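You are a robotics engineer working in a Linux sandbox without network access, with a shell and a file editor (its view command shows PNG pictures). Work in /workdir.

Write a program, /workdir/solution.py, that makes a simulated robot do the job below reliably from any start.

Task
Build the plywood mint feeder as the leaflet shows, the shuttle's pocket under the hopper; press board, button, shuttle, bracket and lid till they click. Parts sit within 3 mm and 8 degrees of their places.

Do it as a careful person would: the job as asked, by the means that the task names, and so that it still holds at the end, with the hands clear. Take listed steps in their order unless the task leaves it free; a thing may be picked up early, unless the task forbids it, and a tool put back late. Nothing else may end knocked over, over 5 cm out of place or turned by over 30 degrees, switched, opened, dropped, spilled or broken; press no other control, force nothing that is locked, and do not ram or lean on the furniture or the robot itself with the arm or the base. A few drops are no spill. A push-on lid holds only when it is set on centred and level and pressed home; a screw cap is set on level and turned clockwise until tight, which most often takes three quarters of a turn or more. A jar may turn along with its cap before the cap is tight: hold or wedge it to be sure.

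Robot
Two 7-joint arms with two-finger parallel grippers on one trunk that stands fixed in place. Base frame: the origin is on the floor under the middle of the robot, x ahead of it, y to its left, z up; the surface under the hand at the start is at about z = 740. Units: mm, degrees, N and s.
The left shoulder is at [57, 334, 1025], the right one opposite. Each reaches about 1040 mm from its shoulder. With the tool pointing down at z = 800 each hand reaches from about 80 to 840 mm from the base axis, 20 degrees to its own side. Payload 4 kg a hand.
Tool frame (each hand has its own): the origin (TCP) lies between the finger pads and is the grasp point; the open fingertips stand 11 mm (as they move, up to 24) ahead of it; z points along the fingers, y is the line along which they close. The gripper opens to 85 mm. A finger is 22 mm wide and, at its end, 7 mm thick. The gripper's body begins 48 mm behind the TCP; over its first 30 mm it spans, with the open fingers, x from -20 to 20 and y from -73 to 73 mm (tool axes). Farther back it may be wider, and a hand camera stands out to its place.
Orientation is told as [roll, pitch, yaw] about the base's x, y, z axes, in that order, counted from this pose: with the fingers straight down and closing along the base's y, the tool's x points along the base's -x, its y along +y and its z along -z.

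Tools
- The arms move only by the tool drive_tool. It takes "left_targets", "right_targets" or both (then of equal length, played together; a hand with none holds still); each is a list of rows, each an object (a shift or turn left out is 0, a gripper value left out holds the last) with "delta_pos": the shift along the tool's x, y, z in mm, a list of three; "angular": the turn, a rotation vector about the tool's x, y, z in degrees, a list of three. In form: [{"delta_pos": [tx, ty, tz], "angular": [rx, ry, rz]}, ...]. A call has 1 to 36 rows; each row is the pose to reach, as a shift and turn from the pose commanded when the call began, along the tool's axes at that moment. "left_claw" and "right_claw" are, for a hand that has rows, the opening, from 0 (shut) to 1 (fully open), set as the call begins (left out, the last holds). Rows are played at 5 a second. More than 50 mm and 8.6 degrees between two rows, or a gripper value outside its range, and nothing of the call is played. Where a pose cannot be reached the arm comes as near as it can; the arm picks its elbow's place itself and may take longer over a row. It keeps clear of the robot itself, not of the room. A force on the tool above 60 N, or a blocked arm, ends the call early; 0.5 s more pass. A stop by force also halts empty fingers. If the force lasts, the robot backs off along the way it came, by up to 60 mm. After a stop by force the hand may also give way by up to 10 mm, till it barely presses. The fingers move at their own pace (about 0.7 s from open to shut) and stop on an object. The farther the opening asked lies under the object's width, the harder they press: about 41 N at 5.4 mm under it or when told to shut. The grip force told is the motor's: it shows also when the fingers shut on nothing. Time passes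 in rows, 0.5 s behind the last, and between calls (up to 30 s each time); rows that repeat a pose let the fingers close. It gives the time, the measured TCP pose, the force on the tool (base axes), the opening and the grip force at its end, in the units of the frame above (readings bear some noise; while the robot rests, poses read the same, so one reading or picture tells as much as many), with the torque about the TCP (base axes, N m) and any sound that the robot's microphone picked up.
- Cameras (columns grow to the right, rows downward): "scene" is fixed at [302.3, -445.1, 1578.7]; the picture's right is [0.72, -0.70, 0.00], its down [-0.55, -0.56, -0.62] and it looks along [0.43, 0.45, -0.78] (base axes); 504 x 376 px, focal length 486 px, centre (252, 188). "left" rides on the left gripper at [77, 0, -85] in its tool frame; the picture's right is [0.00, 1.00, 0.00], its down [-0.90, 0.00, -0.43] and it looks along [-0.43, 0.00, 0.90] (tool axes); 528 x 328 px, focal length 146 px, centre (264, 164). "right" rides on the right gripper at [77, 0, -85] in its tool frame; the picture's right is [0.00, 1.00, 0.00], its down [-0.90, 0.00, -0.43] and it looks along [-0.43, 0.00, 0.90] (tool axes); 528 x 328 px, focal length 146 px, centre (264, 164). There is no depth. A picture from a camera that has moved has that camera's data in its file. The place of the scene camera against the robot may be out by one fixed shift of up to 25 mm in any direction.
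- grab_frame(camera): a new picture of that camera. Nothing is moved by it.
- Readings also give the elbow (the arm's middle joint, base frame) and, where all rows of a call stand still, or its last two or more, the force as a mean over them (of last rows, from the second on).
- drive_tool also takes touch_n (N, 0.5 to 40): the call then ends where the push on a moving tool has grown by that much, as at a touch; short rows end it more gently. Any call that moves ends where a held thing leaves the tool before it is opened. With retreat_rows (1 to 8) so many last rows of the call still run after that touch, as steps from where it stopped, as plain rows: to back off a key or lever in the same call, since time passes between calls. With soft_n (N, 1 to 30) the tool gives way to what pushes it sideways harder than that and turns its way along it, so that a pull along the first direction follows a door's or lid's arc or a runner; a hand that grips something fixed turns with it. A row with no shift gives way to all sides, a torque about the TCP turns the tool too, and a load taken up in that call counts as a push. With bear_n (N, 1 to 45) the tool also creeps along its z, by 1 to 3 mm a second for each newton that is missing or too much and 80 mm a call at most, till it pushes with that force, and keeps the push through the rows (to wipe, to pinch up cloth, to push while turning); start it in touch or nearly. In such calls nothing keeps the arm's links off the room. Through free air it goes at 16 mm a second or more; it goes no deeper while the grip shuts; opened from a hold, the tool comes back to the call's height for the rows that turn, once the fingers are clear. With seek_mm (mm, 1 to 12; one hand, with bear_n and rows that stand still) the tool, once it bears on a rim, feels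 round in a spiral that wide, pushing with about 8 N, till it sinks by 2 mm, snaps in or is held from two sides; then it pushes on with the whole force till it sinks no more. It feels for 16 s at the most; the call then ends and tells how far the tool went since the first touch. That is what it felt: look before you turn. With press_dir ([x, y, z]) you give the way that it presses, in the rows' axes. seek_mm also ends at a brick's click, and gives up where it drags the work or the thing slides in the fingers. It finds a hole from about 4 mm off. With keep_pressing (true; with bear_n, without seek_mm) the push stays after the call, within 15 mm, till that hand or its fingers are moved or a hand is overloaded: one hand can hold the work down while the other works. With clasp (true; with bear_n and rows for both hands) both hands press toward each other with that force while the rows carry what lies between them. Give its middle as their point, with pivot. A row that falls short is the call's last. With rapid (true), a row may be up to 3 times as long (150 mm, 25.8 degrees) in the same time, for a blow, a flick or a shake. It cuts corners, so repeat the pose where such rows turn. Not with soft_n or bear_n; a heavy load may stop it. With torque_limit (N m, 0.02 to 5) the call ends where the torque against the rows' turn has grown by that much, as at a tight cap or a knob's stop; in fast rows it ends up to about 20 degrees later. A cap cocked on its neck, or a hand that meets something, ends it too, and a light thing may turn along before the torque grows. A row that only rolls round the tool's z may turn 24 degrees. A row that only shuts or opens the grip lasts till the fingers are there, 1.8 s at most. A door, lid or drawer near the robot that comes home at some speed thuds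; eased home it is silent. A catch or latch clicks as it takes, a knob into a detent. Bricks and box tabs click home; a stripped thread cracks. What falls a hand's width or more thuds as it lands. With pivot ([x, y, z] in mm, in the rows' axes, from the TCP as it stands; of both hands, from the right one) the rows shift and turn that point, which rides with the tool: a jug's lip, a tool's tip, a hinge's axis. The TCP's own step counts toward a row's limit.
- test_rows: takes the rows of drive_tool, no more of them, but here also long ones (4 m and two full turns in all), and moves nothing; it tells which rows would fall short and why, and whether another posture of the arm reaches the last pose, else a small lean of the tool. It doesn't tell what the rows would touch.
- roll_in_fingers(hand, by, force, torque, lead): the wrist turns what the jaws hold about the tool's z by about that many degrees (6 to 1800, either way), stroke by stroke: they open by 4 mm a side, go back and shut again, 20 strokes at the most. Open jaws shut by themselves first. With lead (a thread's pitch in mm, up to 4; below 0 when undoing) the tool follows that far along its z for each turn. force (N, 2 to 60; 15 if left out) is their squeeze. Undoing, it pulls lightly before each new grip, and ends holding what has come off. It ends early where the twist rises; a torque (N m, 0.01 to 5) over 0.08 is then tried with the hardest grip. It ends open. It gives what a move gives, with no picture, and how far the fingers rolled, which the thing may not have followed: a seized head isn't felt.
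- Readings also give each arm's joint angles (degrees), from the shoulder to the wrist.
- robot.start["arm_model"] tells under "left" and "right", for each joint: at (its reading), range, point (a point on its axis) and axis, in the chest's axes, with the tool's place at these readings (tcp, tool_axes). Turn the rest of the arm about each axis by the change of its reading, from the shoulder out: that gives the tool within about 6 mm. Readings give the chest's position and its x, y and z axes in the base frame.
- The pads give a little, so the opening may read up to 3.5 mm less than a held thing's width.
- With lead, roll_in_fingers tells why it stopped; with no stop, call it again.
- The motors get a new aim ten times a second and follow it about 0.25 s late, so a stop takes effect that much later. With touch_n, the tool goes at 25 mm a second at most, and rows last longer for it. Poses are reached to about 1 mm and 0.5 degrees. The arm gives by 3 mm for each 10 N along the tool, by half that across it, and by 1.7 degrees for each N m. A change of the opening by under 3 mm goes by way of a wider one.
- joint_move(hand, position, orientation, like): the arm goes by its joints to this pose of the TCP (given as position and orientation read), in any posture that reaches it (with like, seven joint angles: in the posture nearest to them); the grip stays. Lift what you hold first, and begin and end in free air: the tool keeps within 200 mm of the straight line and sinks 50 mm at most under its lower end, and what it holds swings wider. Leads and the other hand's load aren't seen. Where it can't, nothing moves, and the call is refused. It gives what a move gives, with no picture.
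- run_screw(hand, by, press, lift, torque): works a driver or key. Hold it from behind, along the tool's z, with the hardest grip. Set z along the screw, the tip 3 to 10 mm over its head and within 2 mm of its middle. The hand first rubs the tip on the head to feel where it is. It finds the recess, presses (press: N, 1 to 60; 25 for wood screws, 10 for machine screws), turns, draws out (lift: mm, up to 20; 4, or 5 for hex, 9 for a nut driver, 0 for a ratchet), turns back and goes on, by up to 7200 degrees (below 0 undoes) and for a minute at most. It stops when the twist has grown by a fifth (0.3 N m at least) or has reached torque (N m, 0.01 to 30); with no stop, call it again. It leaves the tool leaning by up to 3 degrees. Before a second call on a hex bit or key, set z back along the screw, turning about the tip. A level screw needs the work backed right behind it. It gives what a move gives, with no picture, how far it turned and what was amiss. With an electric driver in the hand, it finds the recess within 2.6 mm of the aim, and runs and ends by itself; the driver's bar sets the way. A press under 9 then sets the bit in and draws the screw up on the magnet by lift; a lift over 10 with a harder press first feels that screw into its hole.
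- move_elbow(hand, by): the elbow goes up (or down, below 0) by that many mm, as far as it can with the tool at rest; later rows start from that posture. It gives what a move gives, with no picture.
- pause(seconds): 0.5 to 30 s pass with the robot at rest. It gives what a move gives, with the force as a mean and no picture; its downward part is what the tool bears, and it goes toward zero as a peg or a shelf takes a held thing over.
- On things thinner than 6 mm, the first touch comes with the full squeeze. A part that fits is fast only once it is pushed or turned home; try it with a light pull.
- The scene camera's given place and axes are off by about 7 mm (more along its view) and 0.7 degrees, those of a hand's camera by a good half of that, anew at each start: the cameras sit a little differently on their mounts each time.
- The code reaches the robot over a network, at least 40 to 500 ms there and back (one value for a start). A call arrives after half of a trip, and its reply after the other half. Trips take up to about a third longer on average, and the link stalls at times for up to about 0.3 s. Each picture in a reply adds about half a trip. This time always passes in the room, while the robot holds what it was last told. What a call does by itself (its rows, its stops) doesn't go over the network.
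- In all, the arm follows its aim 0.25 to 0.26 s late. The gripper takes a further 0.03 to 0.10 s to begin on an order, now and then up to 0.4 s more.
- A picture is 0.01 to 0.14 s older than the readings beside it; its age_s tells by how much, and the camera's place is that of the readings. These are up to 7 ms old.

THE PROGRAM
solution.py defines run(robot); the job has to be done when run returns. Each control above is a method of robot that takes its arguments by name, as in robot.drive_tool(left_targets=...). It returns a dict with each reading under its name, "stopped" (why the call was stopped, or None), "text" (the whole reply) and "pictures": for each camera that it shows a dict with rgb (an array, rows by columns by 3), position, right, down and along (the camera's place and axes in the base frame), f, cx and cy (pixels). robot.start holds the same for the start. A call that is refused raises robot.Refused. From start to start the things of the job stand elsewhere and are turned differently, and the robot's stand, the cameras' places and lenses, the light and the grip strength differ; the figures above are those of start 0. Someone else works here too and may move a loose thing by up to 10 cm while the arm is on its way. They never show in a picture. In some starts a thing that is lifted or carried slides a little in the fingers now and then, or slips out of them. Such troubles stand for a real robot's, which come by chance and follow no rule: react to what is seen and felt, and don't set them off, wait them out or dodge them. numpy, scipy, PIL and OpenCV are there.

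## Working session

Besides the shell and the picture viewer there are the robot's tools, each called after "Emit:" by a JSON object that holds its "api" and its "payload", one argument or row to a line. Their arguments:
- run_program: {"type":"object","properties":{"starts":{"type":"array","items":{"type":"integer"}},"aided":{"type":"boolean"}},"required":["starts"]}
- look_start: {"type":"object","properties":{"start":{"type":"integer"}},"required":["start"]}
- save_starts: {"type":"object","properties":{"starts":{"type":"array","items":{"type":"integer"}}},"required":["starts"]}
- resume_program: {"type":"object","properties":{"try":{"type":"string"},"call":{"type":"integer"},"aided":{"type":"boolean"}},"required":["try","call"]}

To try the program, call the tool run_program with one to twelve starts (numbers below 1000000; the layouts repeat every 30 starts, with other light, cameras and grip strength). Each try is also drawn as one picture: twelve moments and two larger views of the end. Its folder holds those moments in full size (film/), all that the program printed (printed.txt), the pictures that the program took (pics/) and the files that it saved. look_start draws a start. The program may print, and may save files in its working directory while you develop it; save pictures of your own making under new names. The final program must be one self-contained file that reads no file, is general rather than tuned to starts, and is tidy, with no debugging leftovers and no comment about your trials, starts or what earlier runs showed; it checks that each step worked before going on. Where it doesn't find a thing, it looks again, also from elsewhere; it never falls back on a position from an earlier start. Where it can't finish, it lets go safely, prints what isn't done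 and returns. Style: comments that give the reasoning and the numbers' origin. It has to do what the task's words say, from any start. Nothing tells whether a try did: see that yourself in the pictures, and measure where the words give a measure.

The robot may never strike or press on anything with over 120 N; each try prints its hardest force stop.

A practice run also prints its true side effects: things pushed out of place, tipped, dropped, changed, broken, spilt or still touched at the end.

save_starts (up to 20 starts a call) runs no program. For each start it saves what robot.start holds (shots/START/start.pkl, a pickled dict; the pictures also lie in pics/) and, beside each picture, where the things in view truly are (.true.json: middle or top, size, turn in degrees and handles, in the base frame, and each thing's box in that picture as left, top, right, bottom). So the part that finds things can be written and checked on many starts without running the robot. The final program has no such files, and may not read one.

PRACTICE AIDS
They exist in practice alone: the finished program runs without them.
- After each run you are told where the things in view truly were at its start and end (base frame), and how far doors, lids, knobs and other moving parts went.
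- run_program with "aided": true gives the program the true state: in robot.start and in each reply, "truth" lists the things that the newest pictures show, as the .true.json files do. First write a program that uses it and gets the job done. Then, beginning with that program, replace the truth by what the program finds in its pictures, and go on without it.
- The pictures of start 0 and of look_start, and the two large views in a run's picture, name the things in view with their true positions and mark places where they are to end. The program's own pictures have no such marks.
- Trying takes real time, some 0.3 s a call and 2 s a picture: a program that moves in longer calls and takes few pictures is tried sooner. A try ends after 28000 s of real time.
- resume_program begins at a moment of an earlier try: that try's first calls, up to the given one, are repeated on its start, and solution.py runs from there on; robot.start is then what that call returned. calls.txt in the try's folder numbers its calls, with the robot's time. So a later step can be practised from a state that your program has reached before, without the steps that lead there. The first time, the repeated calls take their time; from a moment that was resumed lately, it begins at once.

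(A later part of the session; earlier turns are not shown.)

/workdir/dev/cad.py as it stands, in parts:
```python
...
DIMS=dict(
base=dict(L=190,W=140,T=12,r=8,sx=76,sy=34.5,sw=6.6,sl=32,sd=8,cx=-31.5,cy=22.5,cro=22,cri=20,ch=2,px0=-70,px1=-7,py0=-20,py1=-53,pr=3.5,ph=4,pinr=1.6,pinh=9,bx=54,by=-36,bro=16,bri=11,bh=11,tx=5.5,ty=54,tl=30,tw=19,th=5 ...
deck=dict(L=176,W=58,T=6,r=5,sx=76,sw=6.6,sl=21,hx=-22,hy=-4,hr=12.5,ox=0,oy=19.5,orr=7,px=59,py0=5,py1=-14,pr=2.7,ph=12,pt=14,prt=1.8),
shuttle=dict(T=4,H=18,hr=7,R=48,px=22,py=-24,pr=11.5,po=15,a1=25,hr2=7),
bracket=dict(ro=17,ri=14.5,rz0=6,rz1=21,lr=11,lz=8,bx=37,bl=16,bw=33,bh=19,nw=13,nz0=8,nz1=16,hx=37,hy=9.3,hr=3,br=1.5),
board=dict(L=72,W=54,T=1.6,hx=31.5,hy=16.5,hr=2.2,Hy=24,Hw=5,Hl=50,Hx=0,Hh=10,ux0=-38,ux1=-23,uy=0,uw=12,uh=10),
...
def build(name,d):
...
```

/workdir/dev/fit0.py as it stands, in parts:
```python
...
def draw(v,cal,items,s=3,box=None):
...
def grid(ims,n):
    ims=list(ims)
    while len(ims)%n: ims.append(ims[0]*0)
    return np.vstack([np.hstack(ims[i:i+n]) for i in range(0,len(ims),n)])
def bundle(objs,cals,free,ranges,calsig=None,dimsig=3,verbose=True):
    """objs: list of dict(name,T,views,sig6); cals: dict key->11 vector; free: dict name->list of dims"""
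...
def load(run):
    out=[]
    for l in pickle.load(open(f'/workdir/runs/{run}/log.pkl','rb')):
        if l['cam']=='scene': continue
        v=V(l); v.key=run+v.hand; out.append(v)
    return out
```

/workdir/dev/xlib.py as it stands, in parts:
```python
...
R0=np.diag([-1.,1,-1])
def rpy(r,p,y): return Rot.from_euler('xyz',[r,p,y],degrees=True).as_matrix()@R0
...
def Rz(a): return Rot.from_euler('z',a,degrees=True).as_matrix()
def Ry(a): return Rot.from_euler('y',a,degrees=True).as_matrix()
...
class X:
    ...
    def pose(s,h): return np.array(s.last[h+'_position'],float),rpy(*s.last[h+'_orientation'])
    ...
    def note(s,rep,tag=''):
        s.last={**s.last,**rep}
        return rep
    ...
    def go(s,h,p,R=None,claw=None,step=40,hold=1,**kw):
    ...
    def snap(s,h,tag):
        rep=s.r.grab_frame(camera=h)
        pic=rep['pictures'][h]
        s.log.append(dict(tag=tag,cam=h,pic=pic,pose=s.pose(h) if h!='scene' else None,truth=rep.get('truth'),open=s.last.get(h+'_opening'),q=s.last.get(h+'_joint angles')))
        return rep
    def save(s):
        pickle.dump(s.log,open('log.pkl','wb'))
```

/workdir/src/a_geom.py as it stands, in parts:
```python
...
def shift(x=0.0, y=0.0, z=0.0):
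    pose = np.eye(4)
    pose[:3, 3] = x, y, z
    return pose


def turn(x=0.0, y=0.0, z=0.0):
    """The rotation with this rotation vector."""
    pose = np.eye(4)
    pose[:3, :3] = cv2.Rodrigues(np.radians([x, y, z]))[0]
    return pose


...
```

View /workdir/pics/a.png

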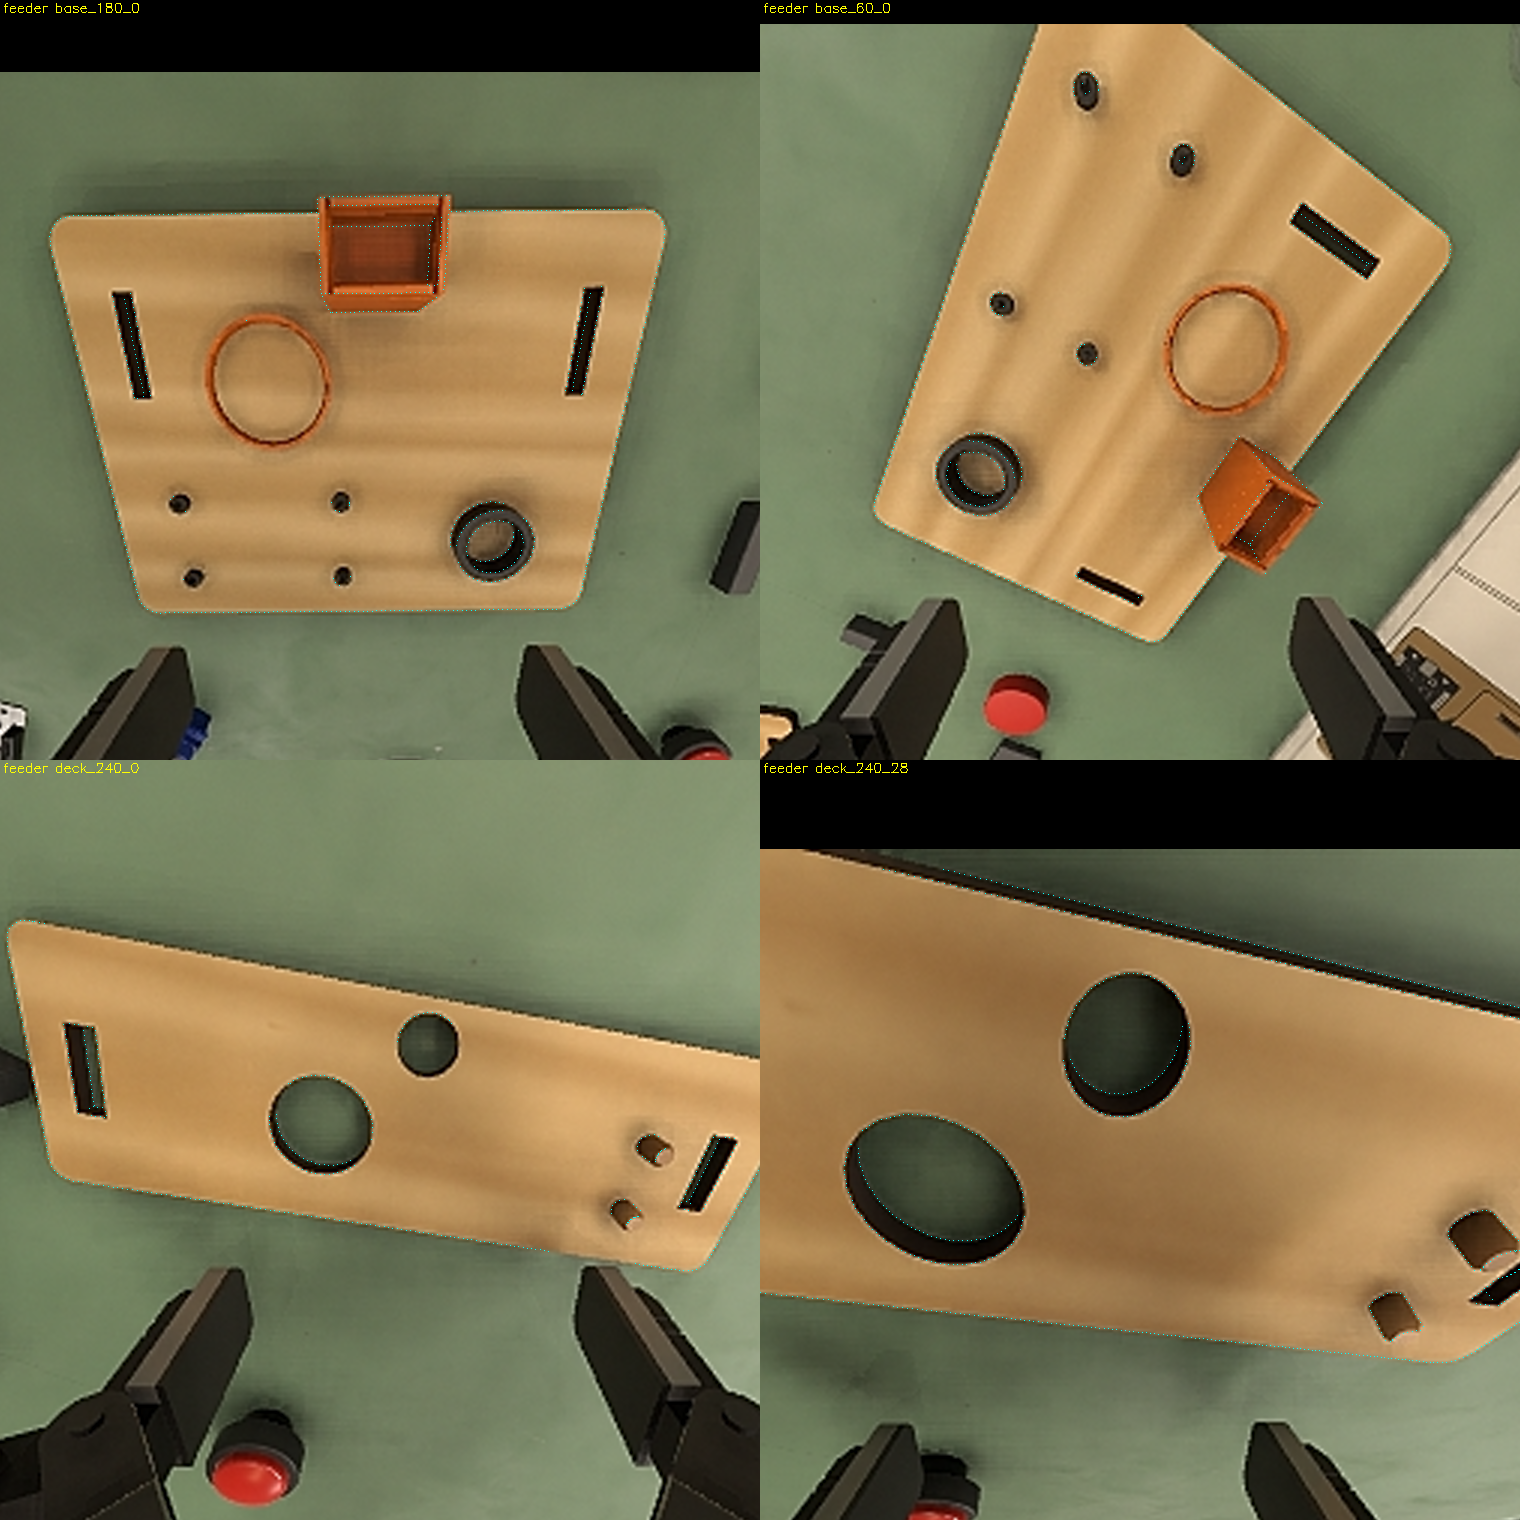

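```bash
cd /workdir && cat > dev/m2.py <<'E'
exec(open('/workdir/dev/fit0.py').read())
VS=load('006_start2'); R='006_start2'
D,cals,Ts=pickle.load(open('/workdir/dev/m1.pkl','rb')); DIMS['base']=D['base']; DIMS['deck']=D['deck']
DIMS['base'].update(T=15,th=59,ch=2,cro=21.5,cri=20); DIMS['deck'].update(ph=13,pt=14,prt=2.2)
sel=lambda p:[v for v in VS if v.tag.startswith(p)]
cals[R+'right'][6:]=0
cs=[5,5,5,1,1,1]+[1e-4]*5
flat=[5,5,.01,.01,.01,3]; rnd=[5,5,.01,.01,.01,.01]
Ts[0][2,3]=740;Ts[1][2,3]=740
objs=[dict(name='base',T=Ts[0],views=sel('feeder base'),sig=flat),dict(name='deck',T=Ts[1],views=sel('feeder deck'),sig=flat)]
bundle(objs,cals,{'base':['T','th','cx','cy','cro','cri']},[3,3,2,2],calsig=cs)
fix=[1e-4]*11
o2=[dict(name='shuttle',T=shift(417,-20,740)@turn(z=-16)@shift(-20.5,6,0),views=sel('mint shuttle'),sig=flat),
dict(name='bracket',T=shift(692,-308,748)@turn(z=-62)@turn(y=-8)@shift(-14,0,-10.5),views=sel('hopper bracket'),sig=[5,5,3,1,5,3]),
dict(name='lid',T=shift(655,-158,740),views=sel('hopper lid'),sig=rnd),
dict(name='button',T=shift(464,-161,740),views=sel('feed button')[:4]+sel('feeder deck_0')+sel('feeder deck_240'),sig=rnd)]
bundle(o2,cals,{},[8,6,4],calsig=fix)
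DIMS['shuttle'].update(px=22,py=-23)
bundle(o2,cals,{'shuttle':[k for k in DIMS['shuttle'] if k not in('px',)],'bracket':[k for k in DIMS['bracket'] if k not in('rz1',)],'lid':list(DIMS['lid']),'button':list(DIMS['button'])},[6,4,3,3,2,2,2],calsig=fix)
cv2.imwrite('/workdir/pics/a.png',grid([draw(v,cals[v.key],[(build(o['name'],DIMS[o['name']]),o['T'])],3,195) for o,ks in((o2[0],(0,5)),(o2[1],(0,1,5,7,9)),(o2[2],(1,)),(o2[3],(1,2,3,4))) for k in ks for v in [o['views'][k]]],4))
cl={R+'left':np.zeros(11)}
o3=[dict(name='base',T=objs[0]['T'],views=sel('hopper tube')+sel('feeder wall_0'),sig=[1e-3]*6)]
bundle(o3,cl,{},[8,6,4,3,2,2],calsig=cs)
o3+=[dict(name='board',T=shift(463,233,740)@turn(z=-22)@shift(1,0,0),views=sel('feeder controller'),sig=flat),
dict(name='servo',T=shift(476,108,740)@turn(z=141),views=sel('micro servo'),sig=flat),
dict(name='cup',T=shift(452,331,740),views=sel('catch cup'),sig=rnd),
dict(name='wall',T=shift(600,290,744)@turn(z=-90),views=sel('feeder wall'),sig=flat),
dict(name='tube',T=shift(685,172,740),views=sel('hopper tube'),sig=rnd)]
bundle(o3,cl,{},[6,4],calsig=cs)
bundle(o3,cl,{k:list(DIMS[k]) for k in('board','servo','cup','wall','tube')},[6,4,3,3,2,2,2],calsig=cs)
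cv2.imwrite('/workdir/pics/b.png',grid([draw(v,cl[v.key],[(build(o['name'],DIMS[o['name']]),o['T'])],3,195) for o,ks in((o3[1],(2,3,8)),(o3[2],(1,3)),(o3[3],(1,2)),(o3[4],(1,3,5)),(o3[5],(1,3))) for k in ks for v in [o['views'][k]]],4))
pickle.dump((DIMS,{**cals,**cl}),open('/workdir/dev/m2.pkl','wb'))
E
python3 dev/m2.py
```

```text
base [625.211  17.349 740.   ] -89.6 0.04 med res 0.122
deck [ 474.996 -287.719  740.031] -159.91 0.08 med res 0.158
006_start2right [ 0.118 -0.08   6.292  0.122 -0.007  0.134  0.    -0.    -0.    -0.    -0.   ] +- [0.013 0.013 0.008 0.006 0.008 0.011 0.    0.    0.    0.    0.   ]
base {'T': (14.99, 0.03), 'th': (59.65, 0.09), 'cx': (-30.52, 2.36), 'cy': (21.89, 2.99), 'cro': (20.87, 2.35), 'cri': (20.0, 3.0)}
shuttle [398.988  -8.874 740.147] -14.34 0.11 med res 0.753
bracket [ 685.669 -297.439  735.807] -62.29 9.25 med res 0.797
lid [ 655.084 -157.71   739.975] -0.0 0.0 med res 1.018
button [ 463.509 -160.687  739.979] 0.0 0.0 med res 1.59
006_start2right [ 0.118 -0.08   6.292  0.122 -0.007  0.134 -0.    -0.    -0.     0.    -0.   ] +- [0. 0. 0. 0. 0. 0. 0. 0. 0. 0. 0.]
shuttle [399.602  -9.28  740.15 ] -15.75 0.11 med res 0.306
bracket [ 686.081 -297.911  735.619] -62.32 8.47 med res 0.169
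lid [ 654.901 -157.575  739.968] -0.0 0.0 med res 0.24
button [ 463.387 -160.617  739.979] 0.0 0.0 med res 0.263
006_start2right [ 0.118 -0.08   6.292  0.122 -0.007  0.134 -0.    -0.    -0.     0.    -0.   ] +- [0. 0. 0. 0. 0. 0. 0. 0. 0. 0. 0.]
shuttle {'T': (4.74, 0.02), 'H': (17.33, 0.03), 'hr': (7.37, 0.01), 'R': (47.32, 0.02), 'py': (-23.02, 0.03), 'pr': (11.68, 0.01), 'po': (15.32, 0.02), 'a1': (34.42, 0.09), 'hr2': (7.79, 0.03)}
bracket {'ro': (17.45, 0.01), 'ri': (15.54, 0.01), 'rz0': (7.11, 0.05), 'lr': (11.7, 0.02), 'lz': (7.11, 0.06), 'bx': (35.96, 0.01), 'bl': (16.03, 0.02), 'bw': (34.01, 0.02), 'bh': (19.96, 0.03), 'nw': (13.83, 0.04), 'nz0': (7.02, 0.24), 'nz1': (15.93, 0.05), 'hx': (36.0, 0.02), 'hy': (9.0, 0.02), 'hr': (3.2, 0.01), 'br': (2.09, 0.05)}
lid {'r': (16.57, 0.01), 'H': (11.5, 0.03)}
button {'sr': (8.92, 0.06), 'sh': (8.73, 0.07), 'cr': (15.26, 0.02), 'ch': (17.51, 0.03), 'rr': (11.58, 0.03), 'rh': (20.48, 0.03)}
base [625.211  17.349 740.   ] -89.6 0.04 med res 0.406
006_start2left [-1.291 -0.852 -2.14   0.009  0.121  0.269 -0.     0.    -0.     0.     0.   ] +- [0.043 0.048 0.028 0.017 0.009 0.007 0.    0.    0.    0.    0.   ]
base [625.211  17.348 740.   ] -89.6 0.04 med res 0.426
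board [463.958 232.771 739.984] -21.93 0.01 med res 0.599
servo [476.218 108.059 739.987] 140.91 0.01 med res 0.681
cup [452.125 331.445 739.99 ] -0.0 0.0 med res 0.854
wall [600.266 289.989 743.966] -90.27 0.03 med res 0.647
tube [685.014 171.904 740.009] -0.0 0.0 med res 0.688
006_start2left [-1.093 -0.845 -2.374 -0.012  0.115  0.257  0.     0.    -0.     0.     0.   ] +- [0.012 0.016 0.012 0.008 0.005 0.006 0.    0.    0.    0.    0.   ]
base [625.211  17.348 740.   ] -89.6 0.04 med res 0.439
board [463.902 232.863 739.987] -22.15 0.01 med res 0.201
servo [476.314 108.132 739.99 ] 140.3 0.01 med res 0.23
cup [452.026 331.485 739.99 ] -0.0 0.0 med res 0.296
wall [600.285 290.007 743.966] -90.17 0.03 med res 0.291
tube [685.079 171.794 740.009] -0.0 0.0 med res 0.266
006_start2left [-0.997 -1.086 -2.162 -0.067  0.1    0.23  -0.     0.    -0.     0.     0.   ] +- [0.013 0.035 0.022 0.013 0.006 0.006 0.    0.    0.    0.    0.   ]
board {'L': (71.7, 0.04), 'W': (53.45, 0.05), 'T': (1.7, 0.05), 'hx': (30.96, 0.03), 'hy': (16.04, 0.03), 'hr': (2.07, 0.02), 'Hy': (23.76, 0.02), 'Hw': (6.01, 0.03), 'Hl': (46.63, 0.06), 'Hx': (0.03, 0.03), 'Hh': (9.95, 0.04), 'ux0': (-37.48, 0.03), 'ux1': (-22.1, 0.03), 'uy': (-1.62, 0.02), 'uw': (11.89, 0.04), 'uh': (8.24, 0.05)}
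servo {'L': (22.42, 0.09), 'W': (11.94, 0.06), 'H': (21.86, 0.07), 'eL': (31.62, 0.09), 'ez0': (16.29, 0.16), 'ez1': (18.09, 0.11), 'sx': (-5.44, 0.06), 'br': (5.0, 0.05), 'bh': (29.53, 0.1), 'sr': (2.29, 0.05), 'sh': (33.19, 0.1)}
cup {'r0': (18.31, 0.06), 'r1': (21.92, 0.94), 'z1': (24.47, 2.7), 'ro': (22.45, 0.03), 'H': (29.77, 0.08), 'ri': (20.66, 0.02), 'ri0': (17.51, 0.15)}
wall {'W': (58.14, 0.03), 'T': (5.84, 0.02), 'z0': (10.87, 0.18), 'z1': (69.12, 0.04), 'H': (78.53, 0.05), 'tw': (20.0, 0.06), 'tw1': (15.5, 0.21), 'hr': (10.85, 0.05), 'hz': (39.81, 0.09), 'bw': (31.0, 3.0)}
tube {'r': (14.0, 0.03), 'H': (84.98, 0.06), 'b0': (59.91, 0.09), 'b1': (71.54, 0.08), 'ri': (12.5, 3.0)}
```

View /workdir/pics/b.png

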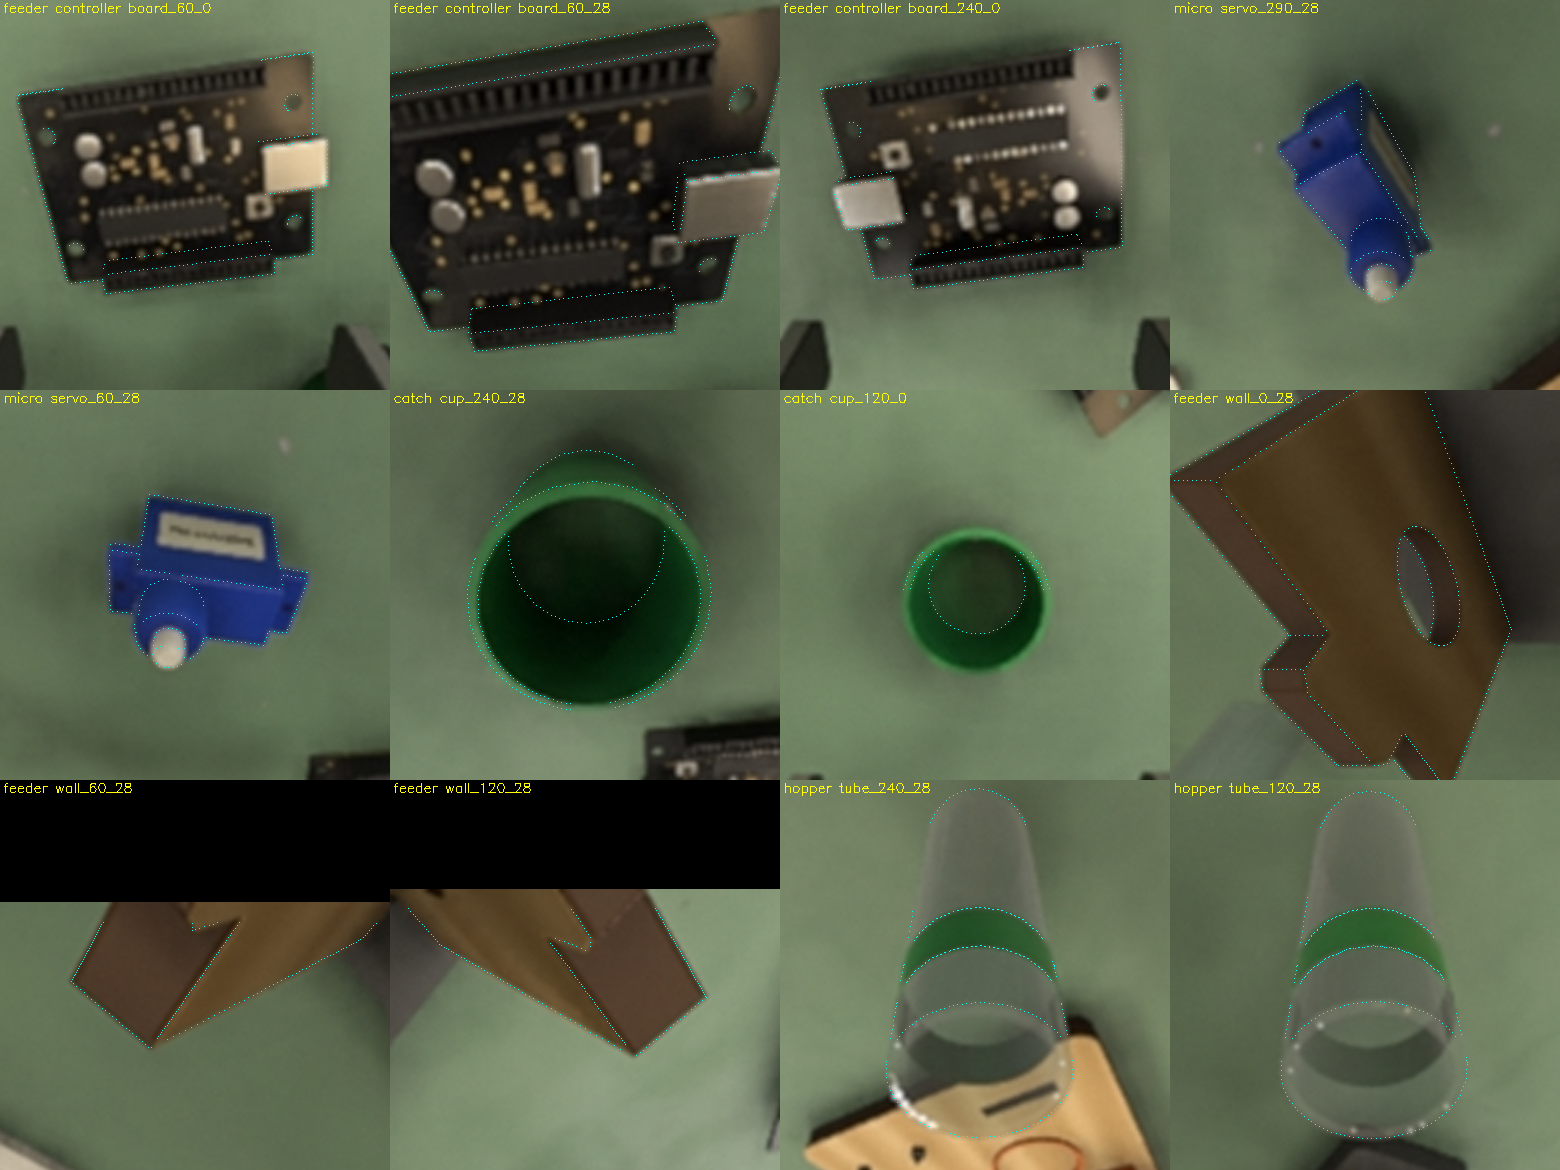

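```bash
cd /workdir; cat > dev/e5.py <<'E'
def run(robot):
    x=X(robot); h='right'
    def show(t,h='right'):
        P,R=x.pose(h); L=x.last
        print(t,P,L[h+'_orientation'],'F',L[h+'_contact_force'],'open',L[h+'_opening'],L[h+'_finger_force'],L['clock'])
    def extra(rep):
        print('    ',[l for l in rep['text'].split('\n') if not l.startswith(('left_','right_','chest','clock'))])
    x.go('left',[400,450,1050])
    x.go(h,[540,-100,900],rpy(0,0,-30))
    for w in (1,.7,.35,0):
        x.go(h,[540,-100,780],claw=w,hold=4)
        show(f'free{w}'); x.snap(h,f'fingers{w}')
        rep=x.go(h,[540,-100,740],step=2,touch_n=2); show(f'touch{w}'); extra(rep)
        rep=x.note(robot.drive_tool(right_targets=[{}]*8,bear_n=5)); show('bear5'); extra(rep)
        rep=x.note(robot.drive_tool(right_targets=[{}]*8,bear_n=20)); show('bear20'); extra(rep)
    x.go(h,[540,-100,900])
    for k in range(6):
        rep=x.note(robot.drive_tool(right_targets=[{}]*2,bear_n=2)); show('bearfree'); 
    extra(rep)
    x.go(h,[540,-100,775],hold=2); show('pre')
    rep=x.note(robot.drive_tool(right_targets=[{}]*5,bear_n=15,seek_mm=3)); show('seek'); extra(rep)
    x.go(h,[540,-100,880],claw=1)
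    B=np.array([625.2,17.35,740]); RB=Rz(-89.6)
    for tag,c,yaws,z in (('tower',(5.5,53),(-20,-90),815),('posts',(-38,-36),(-20,-100),785),('ring',(-31,22),(-20,-100),815),('socket',(52,-36),(-20,-100),785)):
        c=B+RB@np.array([*c,0])
        for yw in yaws:
            for tl in (0,25):
                R=Rz(yw)@Ry(-tl)@R0
                p=c+Rz(yw)@np.array([55 if tl==0 else 62,0,0]); p[2]=max(z,815)
                x.go(h,[p[0],p[1],860],R); x.go(h,p,R,hold=2,touch_n=4); x.snap(h,f'{tag}_{yw}_{tl}'); x.go(h,[p[0],p[1],860],R)
    # wall
    x.go(h,[500,0,900],rpy(0,0,-20))
    l='left'
    x.go(l,[600,290,900],rpy(0,0,0),claw=.35); x.go(l,[600,290,822]); x.go(l,[600,290,822]);
    x.go(l,[600,290,822],claw=0,hold=5); show('wall',l)
    x.go(l,[600,290,860],step=5); show('lifted',l); x.snap(l,'wallhand')
    x.go(l,[520,200,920]); 
    x.go(h,[500,60,920],rpy(0,0,-90)); x.go(h,[520,60,900],rpy(0,0,-200)); x.go(h,[520,130,850],Rz(-270)@Ry(-45)@R0); show('viewer'); x.snap(h,'wallside')
    x.go(h,[520,150,840],Rz(-270)@Ry(-55)@R0); show('viewer'); x.snap(h,'wallside2')
    x.go(h,[520,0,920],rpy(0,0,-200)); x.go(h,[520,-50,920],rpy(0,0,-90))
    x.go(l,[600,290,880]); x.go(l,[600,290,840]); x.go(l,[600,290,840]); x.snap(l,'wallback')
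    rep=x.note(robot.drive_tool(left_targets=[{}]*5,bear_n=10,seek_mm=4)); show('seek',l); extra(rep)
    x.go(l,x.pose(l)[0],claw=.35,hold=4); x.go(l,[600,290,900]); x.go(l,[400,450,1050])
    # base
    t=B+RB@np.array([5.5,53,0])
    x.go(h,[t[0],t[1],880],rpy(0,0,-89.6),claw=.6); x.go(h,[t[0],t[1],795],touch_n=5); x.go(h,[t[0],t[1],795],claw=0,hold=5); show('tower')
    x.go(h,[t[0],t[1],825],step=5,hold=4); show('lifted'); print(x.last['right_ft_torque']); x.snap(h,'baselift')
    x.go(h,[t[0]-70,t[1]-10,825],rpy(0,0,-50),step=10); rep=x.go(h,[t[0]-70,t[1]-10,790],touch_n=6); show('down'); extra(rep)
    x.go(h,x.pose(h)[0],claw=.6,hold=4); x.go(h,x.pose(h)[0]+[0,0,100]); x.snap(h,'end')
    x.save()
E
cat dev/xlib.py dev/e5.py > solution.py
```

```text
(no output)
```

Emit:
{"api": "run_program", "payload": {
  "starts": [2],
  "aided": true
}}

```text
start 2: the program ran to its end; ended at 245 s after 130 calls; force stops 0; side effects: none; picture: runs/007_start2/film.png
truly, at the start (base frame, mm): feeder base middle [625.0, 17.0, 769.0], turned -90.0 degrees; micro servo middle [476.0, 108.0, 757.0], turned 141.0 degrees; catch cup middle [452.0, 331.0, 755.0], turned -131.0 degrees; feeder wall middle [600.0, 345.0, 783.0], turned -90.0 degrees; feeder wall middle [600.0, 290.0, 783.0], turned -90.0 degrees; feeder deck middle [475.0, -288.0, 747.0], turned -160.0 degrees; hopper tube middle [685.0, 172.0, 782.0], turned 32.0 degrees; feeder controller board middle [463.0, 233.0, 745.0], turned -22.0 degrees; feed button middle [402.0, -112.0, 751.0], turned -168.0 degrees; mint shuttle middle [417.0, -20.0, 749.0], turned -16.0 degrees; hopper bracket middle [692.0, -308.0, 748.0], turned -62.0 degrees; hopper lid middle [655.0, -158.0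, 746.0], turned 1.0 degrees; feeder leaflet middle [874.0, 87.0, 873.0], turned -82.0 degrees
truly, at the end (base frame, mm): feeder base middle [565.0, -27.0, 769.0], turned -50.0 degrees; micro servo middle [476.0, 108.0, 757.0], turned 141.0 degrees; catch cup middle [452.0, 331.0, 755.0], turned -131.0 degrees; feeder wall middle [600.0, 345.0, 783.0], turned -90.0 degrees; feeder wall middle [551.0, 286.0, 753.0], turned -180.0 degrees; feeder deck middle [475.0, -288.0, 747.0], turned -160.0 degrees; hopper tube middle [685.0, 172.0, 782.0], turned 32.0 degrees; feeder controller board middle [463.0, 233.0, 745.0], turned -22.0 degrees; feed button middle [402.0, -112.0, 751.0], turned -168.0 degrees; mint shuttle middle [417.0, -20.0, 749.0], turned -16.0 degrees; hopper bracket middle [692.0, -308.0, 748.0], turned -62.0 degrees; hopper lid middle [655.0, -158.0, 746.0], turned 1.0 degrees; feeder leaflet middle [874.0, 87.0, 873.0], turned -82.0 degrees
7, 6.1] open 0.0 24.9 33.1
     ["right joints allow a turn about the tool's z of: [350.0, -100.0]"]
bear20 [ 537.9 -104.   763.8] [1.1, -0.3, -29.5] F [-6.8, -4.1, 19.8] open 0.0 24.0 35.3
     ["right joints allow a turn about the tool's z of: [350.0, -100.0]"]
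bearfree [539.6 -98.  885.3] [1.1, -0.5, -29.5] F [-0.1, 0.2, 0.0] open 0.0 24.2 38.0
bearfree [539.5 -98.1 883.2] [1.1, -0.5, -29.5] F [-0.1, 0.1, -0.6] open 0.0 23.5 39.0
bearfree [539.4 -98.  881.4] [1.1, -0.5, -29.5] F [-0.5, -0.1, -0.2] open 0.0 24.0 40.0
bearfree [539.4 -98.  880.2] [1.1, -0.5, -29.5] F [0.2, -0.3, 1.1] open 0.0 23.5 41.0
bearfree [539.2 -98.1 878. ] [1.1, -0.5, -29.5] F [-0.1, 0.8, 0.3] open 0.0 24.1 42.0
bearfree [539.3 -97.9 876.2] [1.1, -0.5, -29.5] F [0.0, 0.1, -1.0] open 0.0 23.9 43.0
     ["right joints allow a turn about the tool's z of: [340.0, -90.0]"]
pre [541.4 -99.5 776.9] [1.1, -0.5, -29.5] F [-0.5, -0.7, 0.7] open 0.0 23.9 44.6
seek [541.6 -99.3 764. ] [1.3, -0.4, -29.5] F [-0.6, 1.1, 8.0] open 0.0 24.3 62.4
     ["right joints allow a turn about the tool's z of: [350.0, -90.0]", 'the right tool went since the first touch: [0.0, -0.1, 0.0]']
wall [599.4 290.6 820.9] [-0.2, 0.1, 0.1] F [0.4, -0.4, -0.3] open 5.9 28.9 172.9
lifted [600.1 290.8 858.9] [-0.2, 0.1, 0.1] F [0.3, -0.8, 0.6] open 5.9 29.1 175.3
viewer [518.9 132.  850.8] [-0.2, -44.9, 90.1] F [0.1, 0.4, 0.1] open 85.0 0.0 186.3
viewer [520.8 149.2 839.3] [-0.2, -54.7, 90.2] F [-0.2, 0.0, 0.7] open 85.0 0.1 187.7
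STOP stopped in row 1 (left hand): the held thing left the tool; the commanded pose is now the measured one
seek [595.9 287.2 778.9] [-0.5, -0.6, 0.0] F [1.2, -0.7, 9.8] open 0.0 22.9 219.0
     ["left joints allow a turn about the tool's z of: [40.0, -360.0]", 'the left tool went since the first touch: [-3.2, -3.3, 0.1]']
tower [678.9  11.8 795.1] [-0.1, 0.0, -89.6] F [0.0, 0.3, 0.4] open 18.4 29.4 233.5
lifted [680.   12.1 824.2] [0.0, -0.1, -89.5] F [0.0, 0.6, -2.2] open 18.4 29.7 236.1
[-0.03, -0.12, -0.03]
STOP stopped in row 2 (right hand): the force on the tool changed by as much as was asked; the commanded pose now lies on the row's line, as far along as the tool got
down [608.5   3.4 795.3] [-0.1, 0.3, -50.3] F [-0.6, 0.1, -1.8] open 18.4 29.8 241.0
     ["right joints allow a turn about the tool's z of: [300.0, -100.0]", "stopped in row 2 (right hand): the force on the tool changed by as much as was asked; the commanded pose now lies on the row's line, as far along as the tool got"]
```

```bash
cd /workdir; cut -c1-400 runs/007_start2/printed.txt | head -40
```

```text
free1 [541.1 -99.8 780.7] [0.1, 0.1, -30.1] F [-0.4, -0.5, -0.7] open 85.3 0.0 5.8
STOP stopped in row 10 (right hand): the force on the tool changed by as much as was asked; the commanded pose now lies on the row's line, as far along as the tool got
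touch1 [ 539.2 -100.7  765.8] [0.1, 0.1, -30.1] F [-0.3, -0.8, 0.8] open 85.3 0.0 8.5
     ["right joints allow a turn about the tool's z of: [350.0, -90.0]", "stopped in row 10 (right hand): the force on the tool changed by as much as was asked; the commanded pose now lies on the row's line, as far along as the tool got"]
bear5 [539.  -99.6 764.7] [0.6, 0.0, -30.0] F [-0.5, -0.4, 3.8] open 85.6 0.7 10.7
     ["right joints allow a turn about the tool's z of: [350.0, -90.0]"]
bear20 [542.5 -93.6 761.4] [2.4, -0.3, -29.8] F [-1.3, 3.4, 20.0] open 86.2 0.0 12.9
     ["right joints allow a turn about the tool's z of: [350.0, -90.0]"]
free0.7 [ 537.9 -103.3  773.2] [1.0, -0.5, -29.8] F [0.5, 1.3, 10.4] open 60.4 3.2 14.6
STOP stopped in row 2 (right hand): the force on the tool changed by as much as was asked; the commanded pose now lies on the row's line, as far along as the tool got
touch0.7 [ 538.1 -103.4  773.4] [1.3, -0.5, -29.8] F [-1.0, -0.2, 1.7] open 58.9 0.2 15.8
     ["right joints allow a turn about the tool's z of: [350.0, -90.0]", "stopped in row 2 (right hand): the force on the tool changed by as much as was asked; the commanded pose now lies on the row's line, as far along as the tool got"]
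bear5 [ 538.9 -101.7  772.4] [1.5, -0.6, -29.7] F [-1.0, -0.1, 4.7] open 60.1 1.1 18.0
     ["right joints allow a turn about the tool's z of: [350.0, -100.0]"]
bear20 [541.4 -98.6 759.9] [1.8, -0.9, -29.4] F [0.6, 0.7, 12.1] open 63.6 4.5 20.2
     ["right joints allow a turn about the tool's z of: [350.0, -100.0]"]
free0.35 [ 537.  -102.5  772.5] [1.2, -0.4, -30.0] F [-0.3, -0.1, -0.1] open 30.1 0.0 21.8
STOP stopped in row 3 (right hand): the force on the tool changed by as much as was asked; the commanded pose now lies on the row's line, as far along as the tool got
touch0.35 [ 538.  -102.7  771.9] [1.2, -0.4, -30.0] F [-0.9, 0.1, -0.3] open 30.4 0.0 23.1
     ["right joints allow a turn about the tool's z of: [350.0, -100.0]", "stopped in row 3 (right hand): the force on the tool changed by as much as was asked; the commanded pose now lies on the row's line, as far along as the tool got"]
bear5 [ 537.9 -102.8  771.7] [1.6, -0.5, -29.9] F [-1.1, 0.7, 4.7] open 30.4 0.2 25.4
     ["right joints allow a turn about the tool's z of: [350.0, -100.0]"]
bear20 [540.4 -98.2 767.5] [2.2, -0.8, -29.6] F [-1.5, 3.2, 15.1] open 32.9 2.7 27.6
     ["right joints allow a turn about the tool's z of: [350.0, -100.0]"]
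free0 [ 537.4 -105.3  769.4] [1.1, -0.5, -29.5] F [0.3, -0.1, 0.1] open 0.0 24.4 29.2
STOP stopped in row 5 (right hand): the force on the tool changed by as much as was asked; the commanded pose now lies on the row's line, as far along as the tool got
touch0 [ 537.9 -104.   764. ] [1.1, -0.5, -29.5] F [0.3, -0.2, 0.3] open 0.0 24.3 30.9
     ["right joints allow a turn about the tool's z of: [350.0, -100.0]", "stopped in row 5 (right hand): the force on the tool changed by as much as was asked; the commanded pose now lies on the row's line, as far along as the tool got"]
bear5 [ 537.9 -104.   763.9] [1.1, -0.4, -29.5] F [-0.5, -0.7, 6.1] open 0.0 24.9 33.1
     ["right joints allow a turn about the tool's z of: [350.0, -100.0]"]
bear20 [ 537.9 -104.   763.8] [1.1, -0.3, -29.5] F [-6.8, -4.1, 19.8] open 0.0 24.0 35.3
     ["right joints allow a turn about the tool's z of: [350.0, -100.0]"]
bearfree [539.6 -98.  885.3] [1.1, -0.5, -29.5] F [-0.1, 0.2, 0.0] open 0.0 24.2 38.0
bearfree [539.5 -98.1 883.2] [1.1, -0.5, -29.5] F [-0.1, 0.1, -0.6] open 0.0 23.5 39.0
bearfree [539.4 -98.  881.4] [1.1, -0.5, -29.5] F [-0.5, -0.1, -0.2] open 0.0 24.0 40.0
bearfree [539.4 -98.  880.2] [1.1, -0.5, -29.5] F [0.2, -0.3, 1.1] open 0.0 23.5 41.0
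bearfree [539.2 -98.1 878. ] [1.1, -0.5, -29.5] F [-0.1, 0.8, 0.3] open 0.0 24.1 42.0
bearfree [539.3 -97.9 876.2] [1.1, -0.5, -29.5] F [0.0, 0.1, -1.0] open 0.0 23.9 43.0
     ["right joints allow a turn about the tool's z of: [340.0, -90.0]"]
pre [541.4 -99.5 776.9] [1.1, -0.5, -29.5] F [-0.5, -0.7, 0.7] open 0.0 23.9 44.6
```

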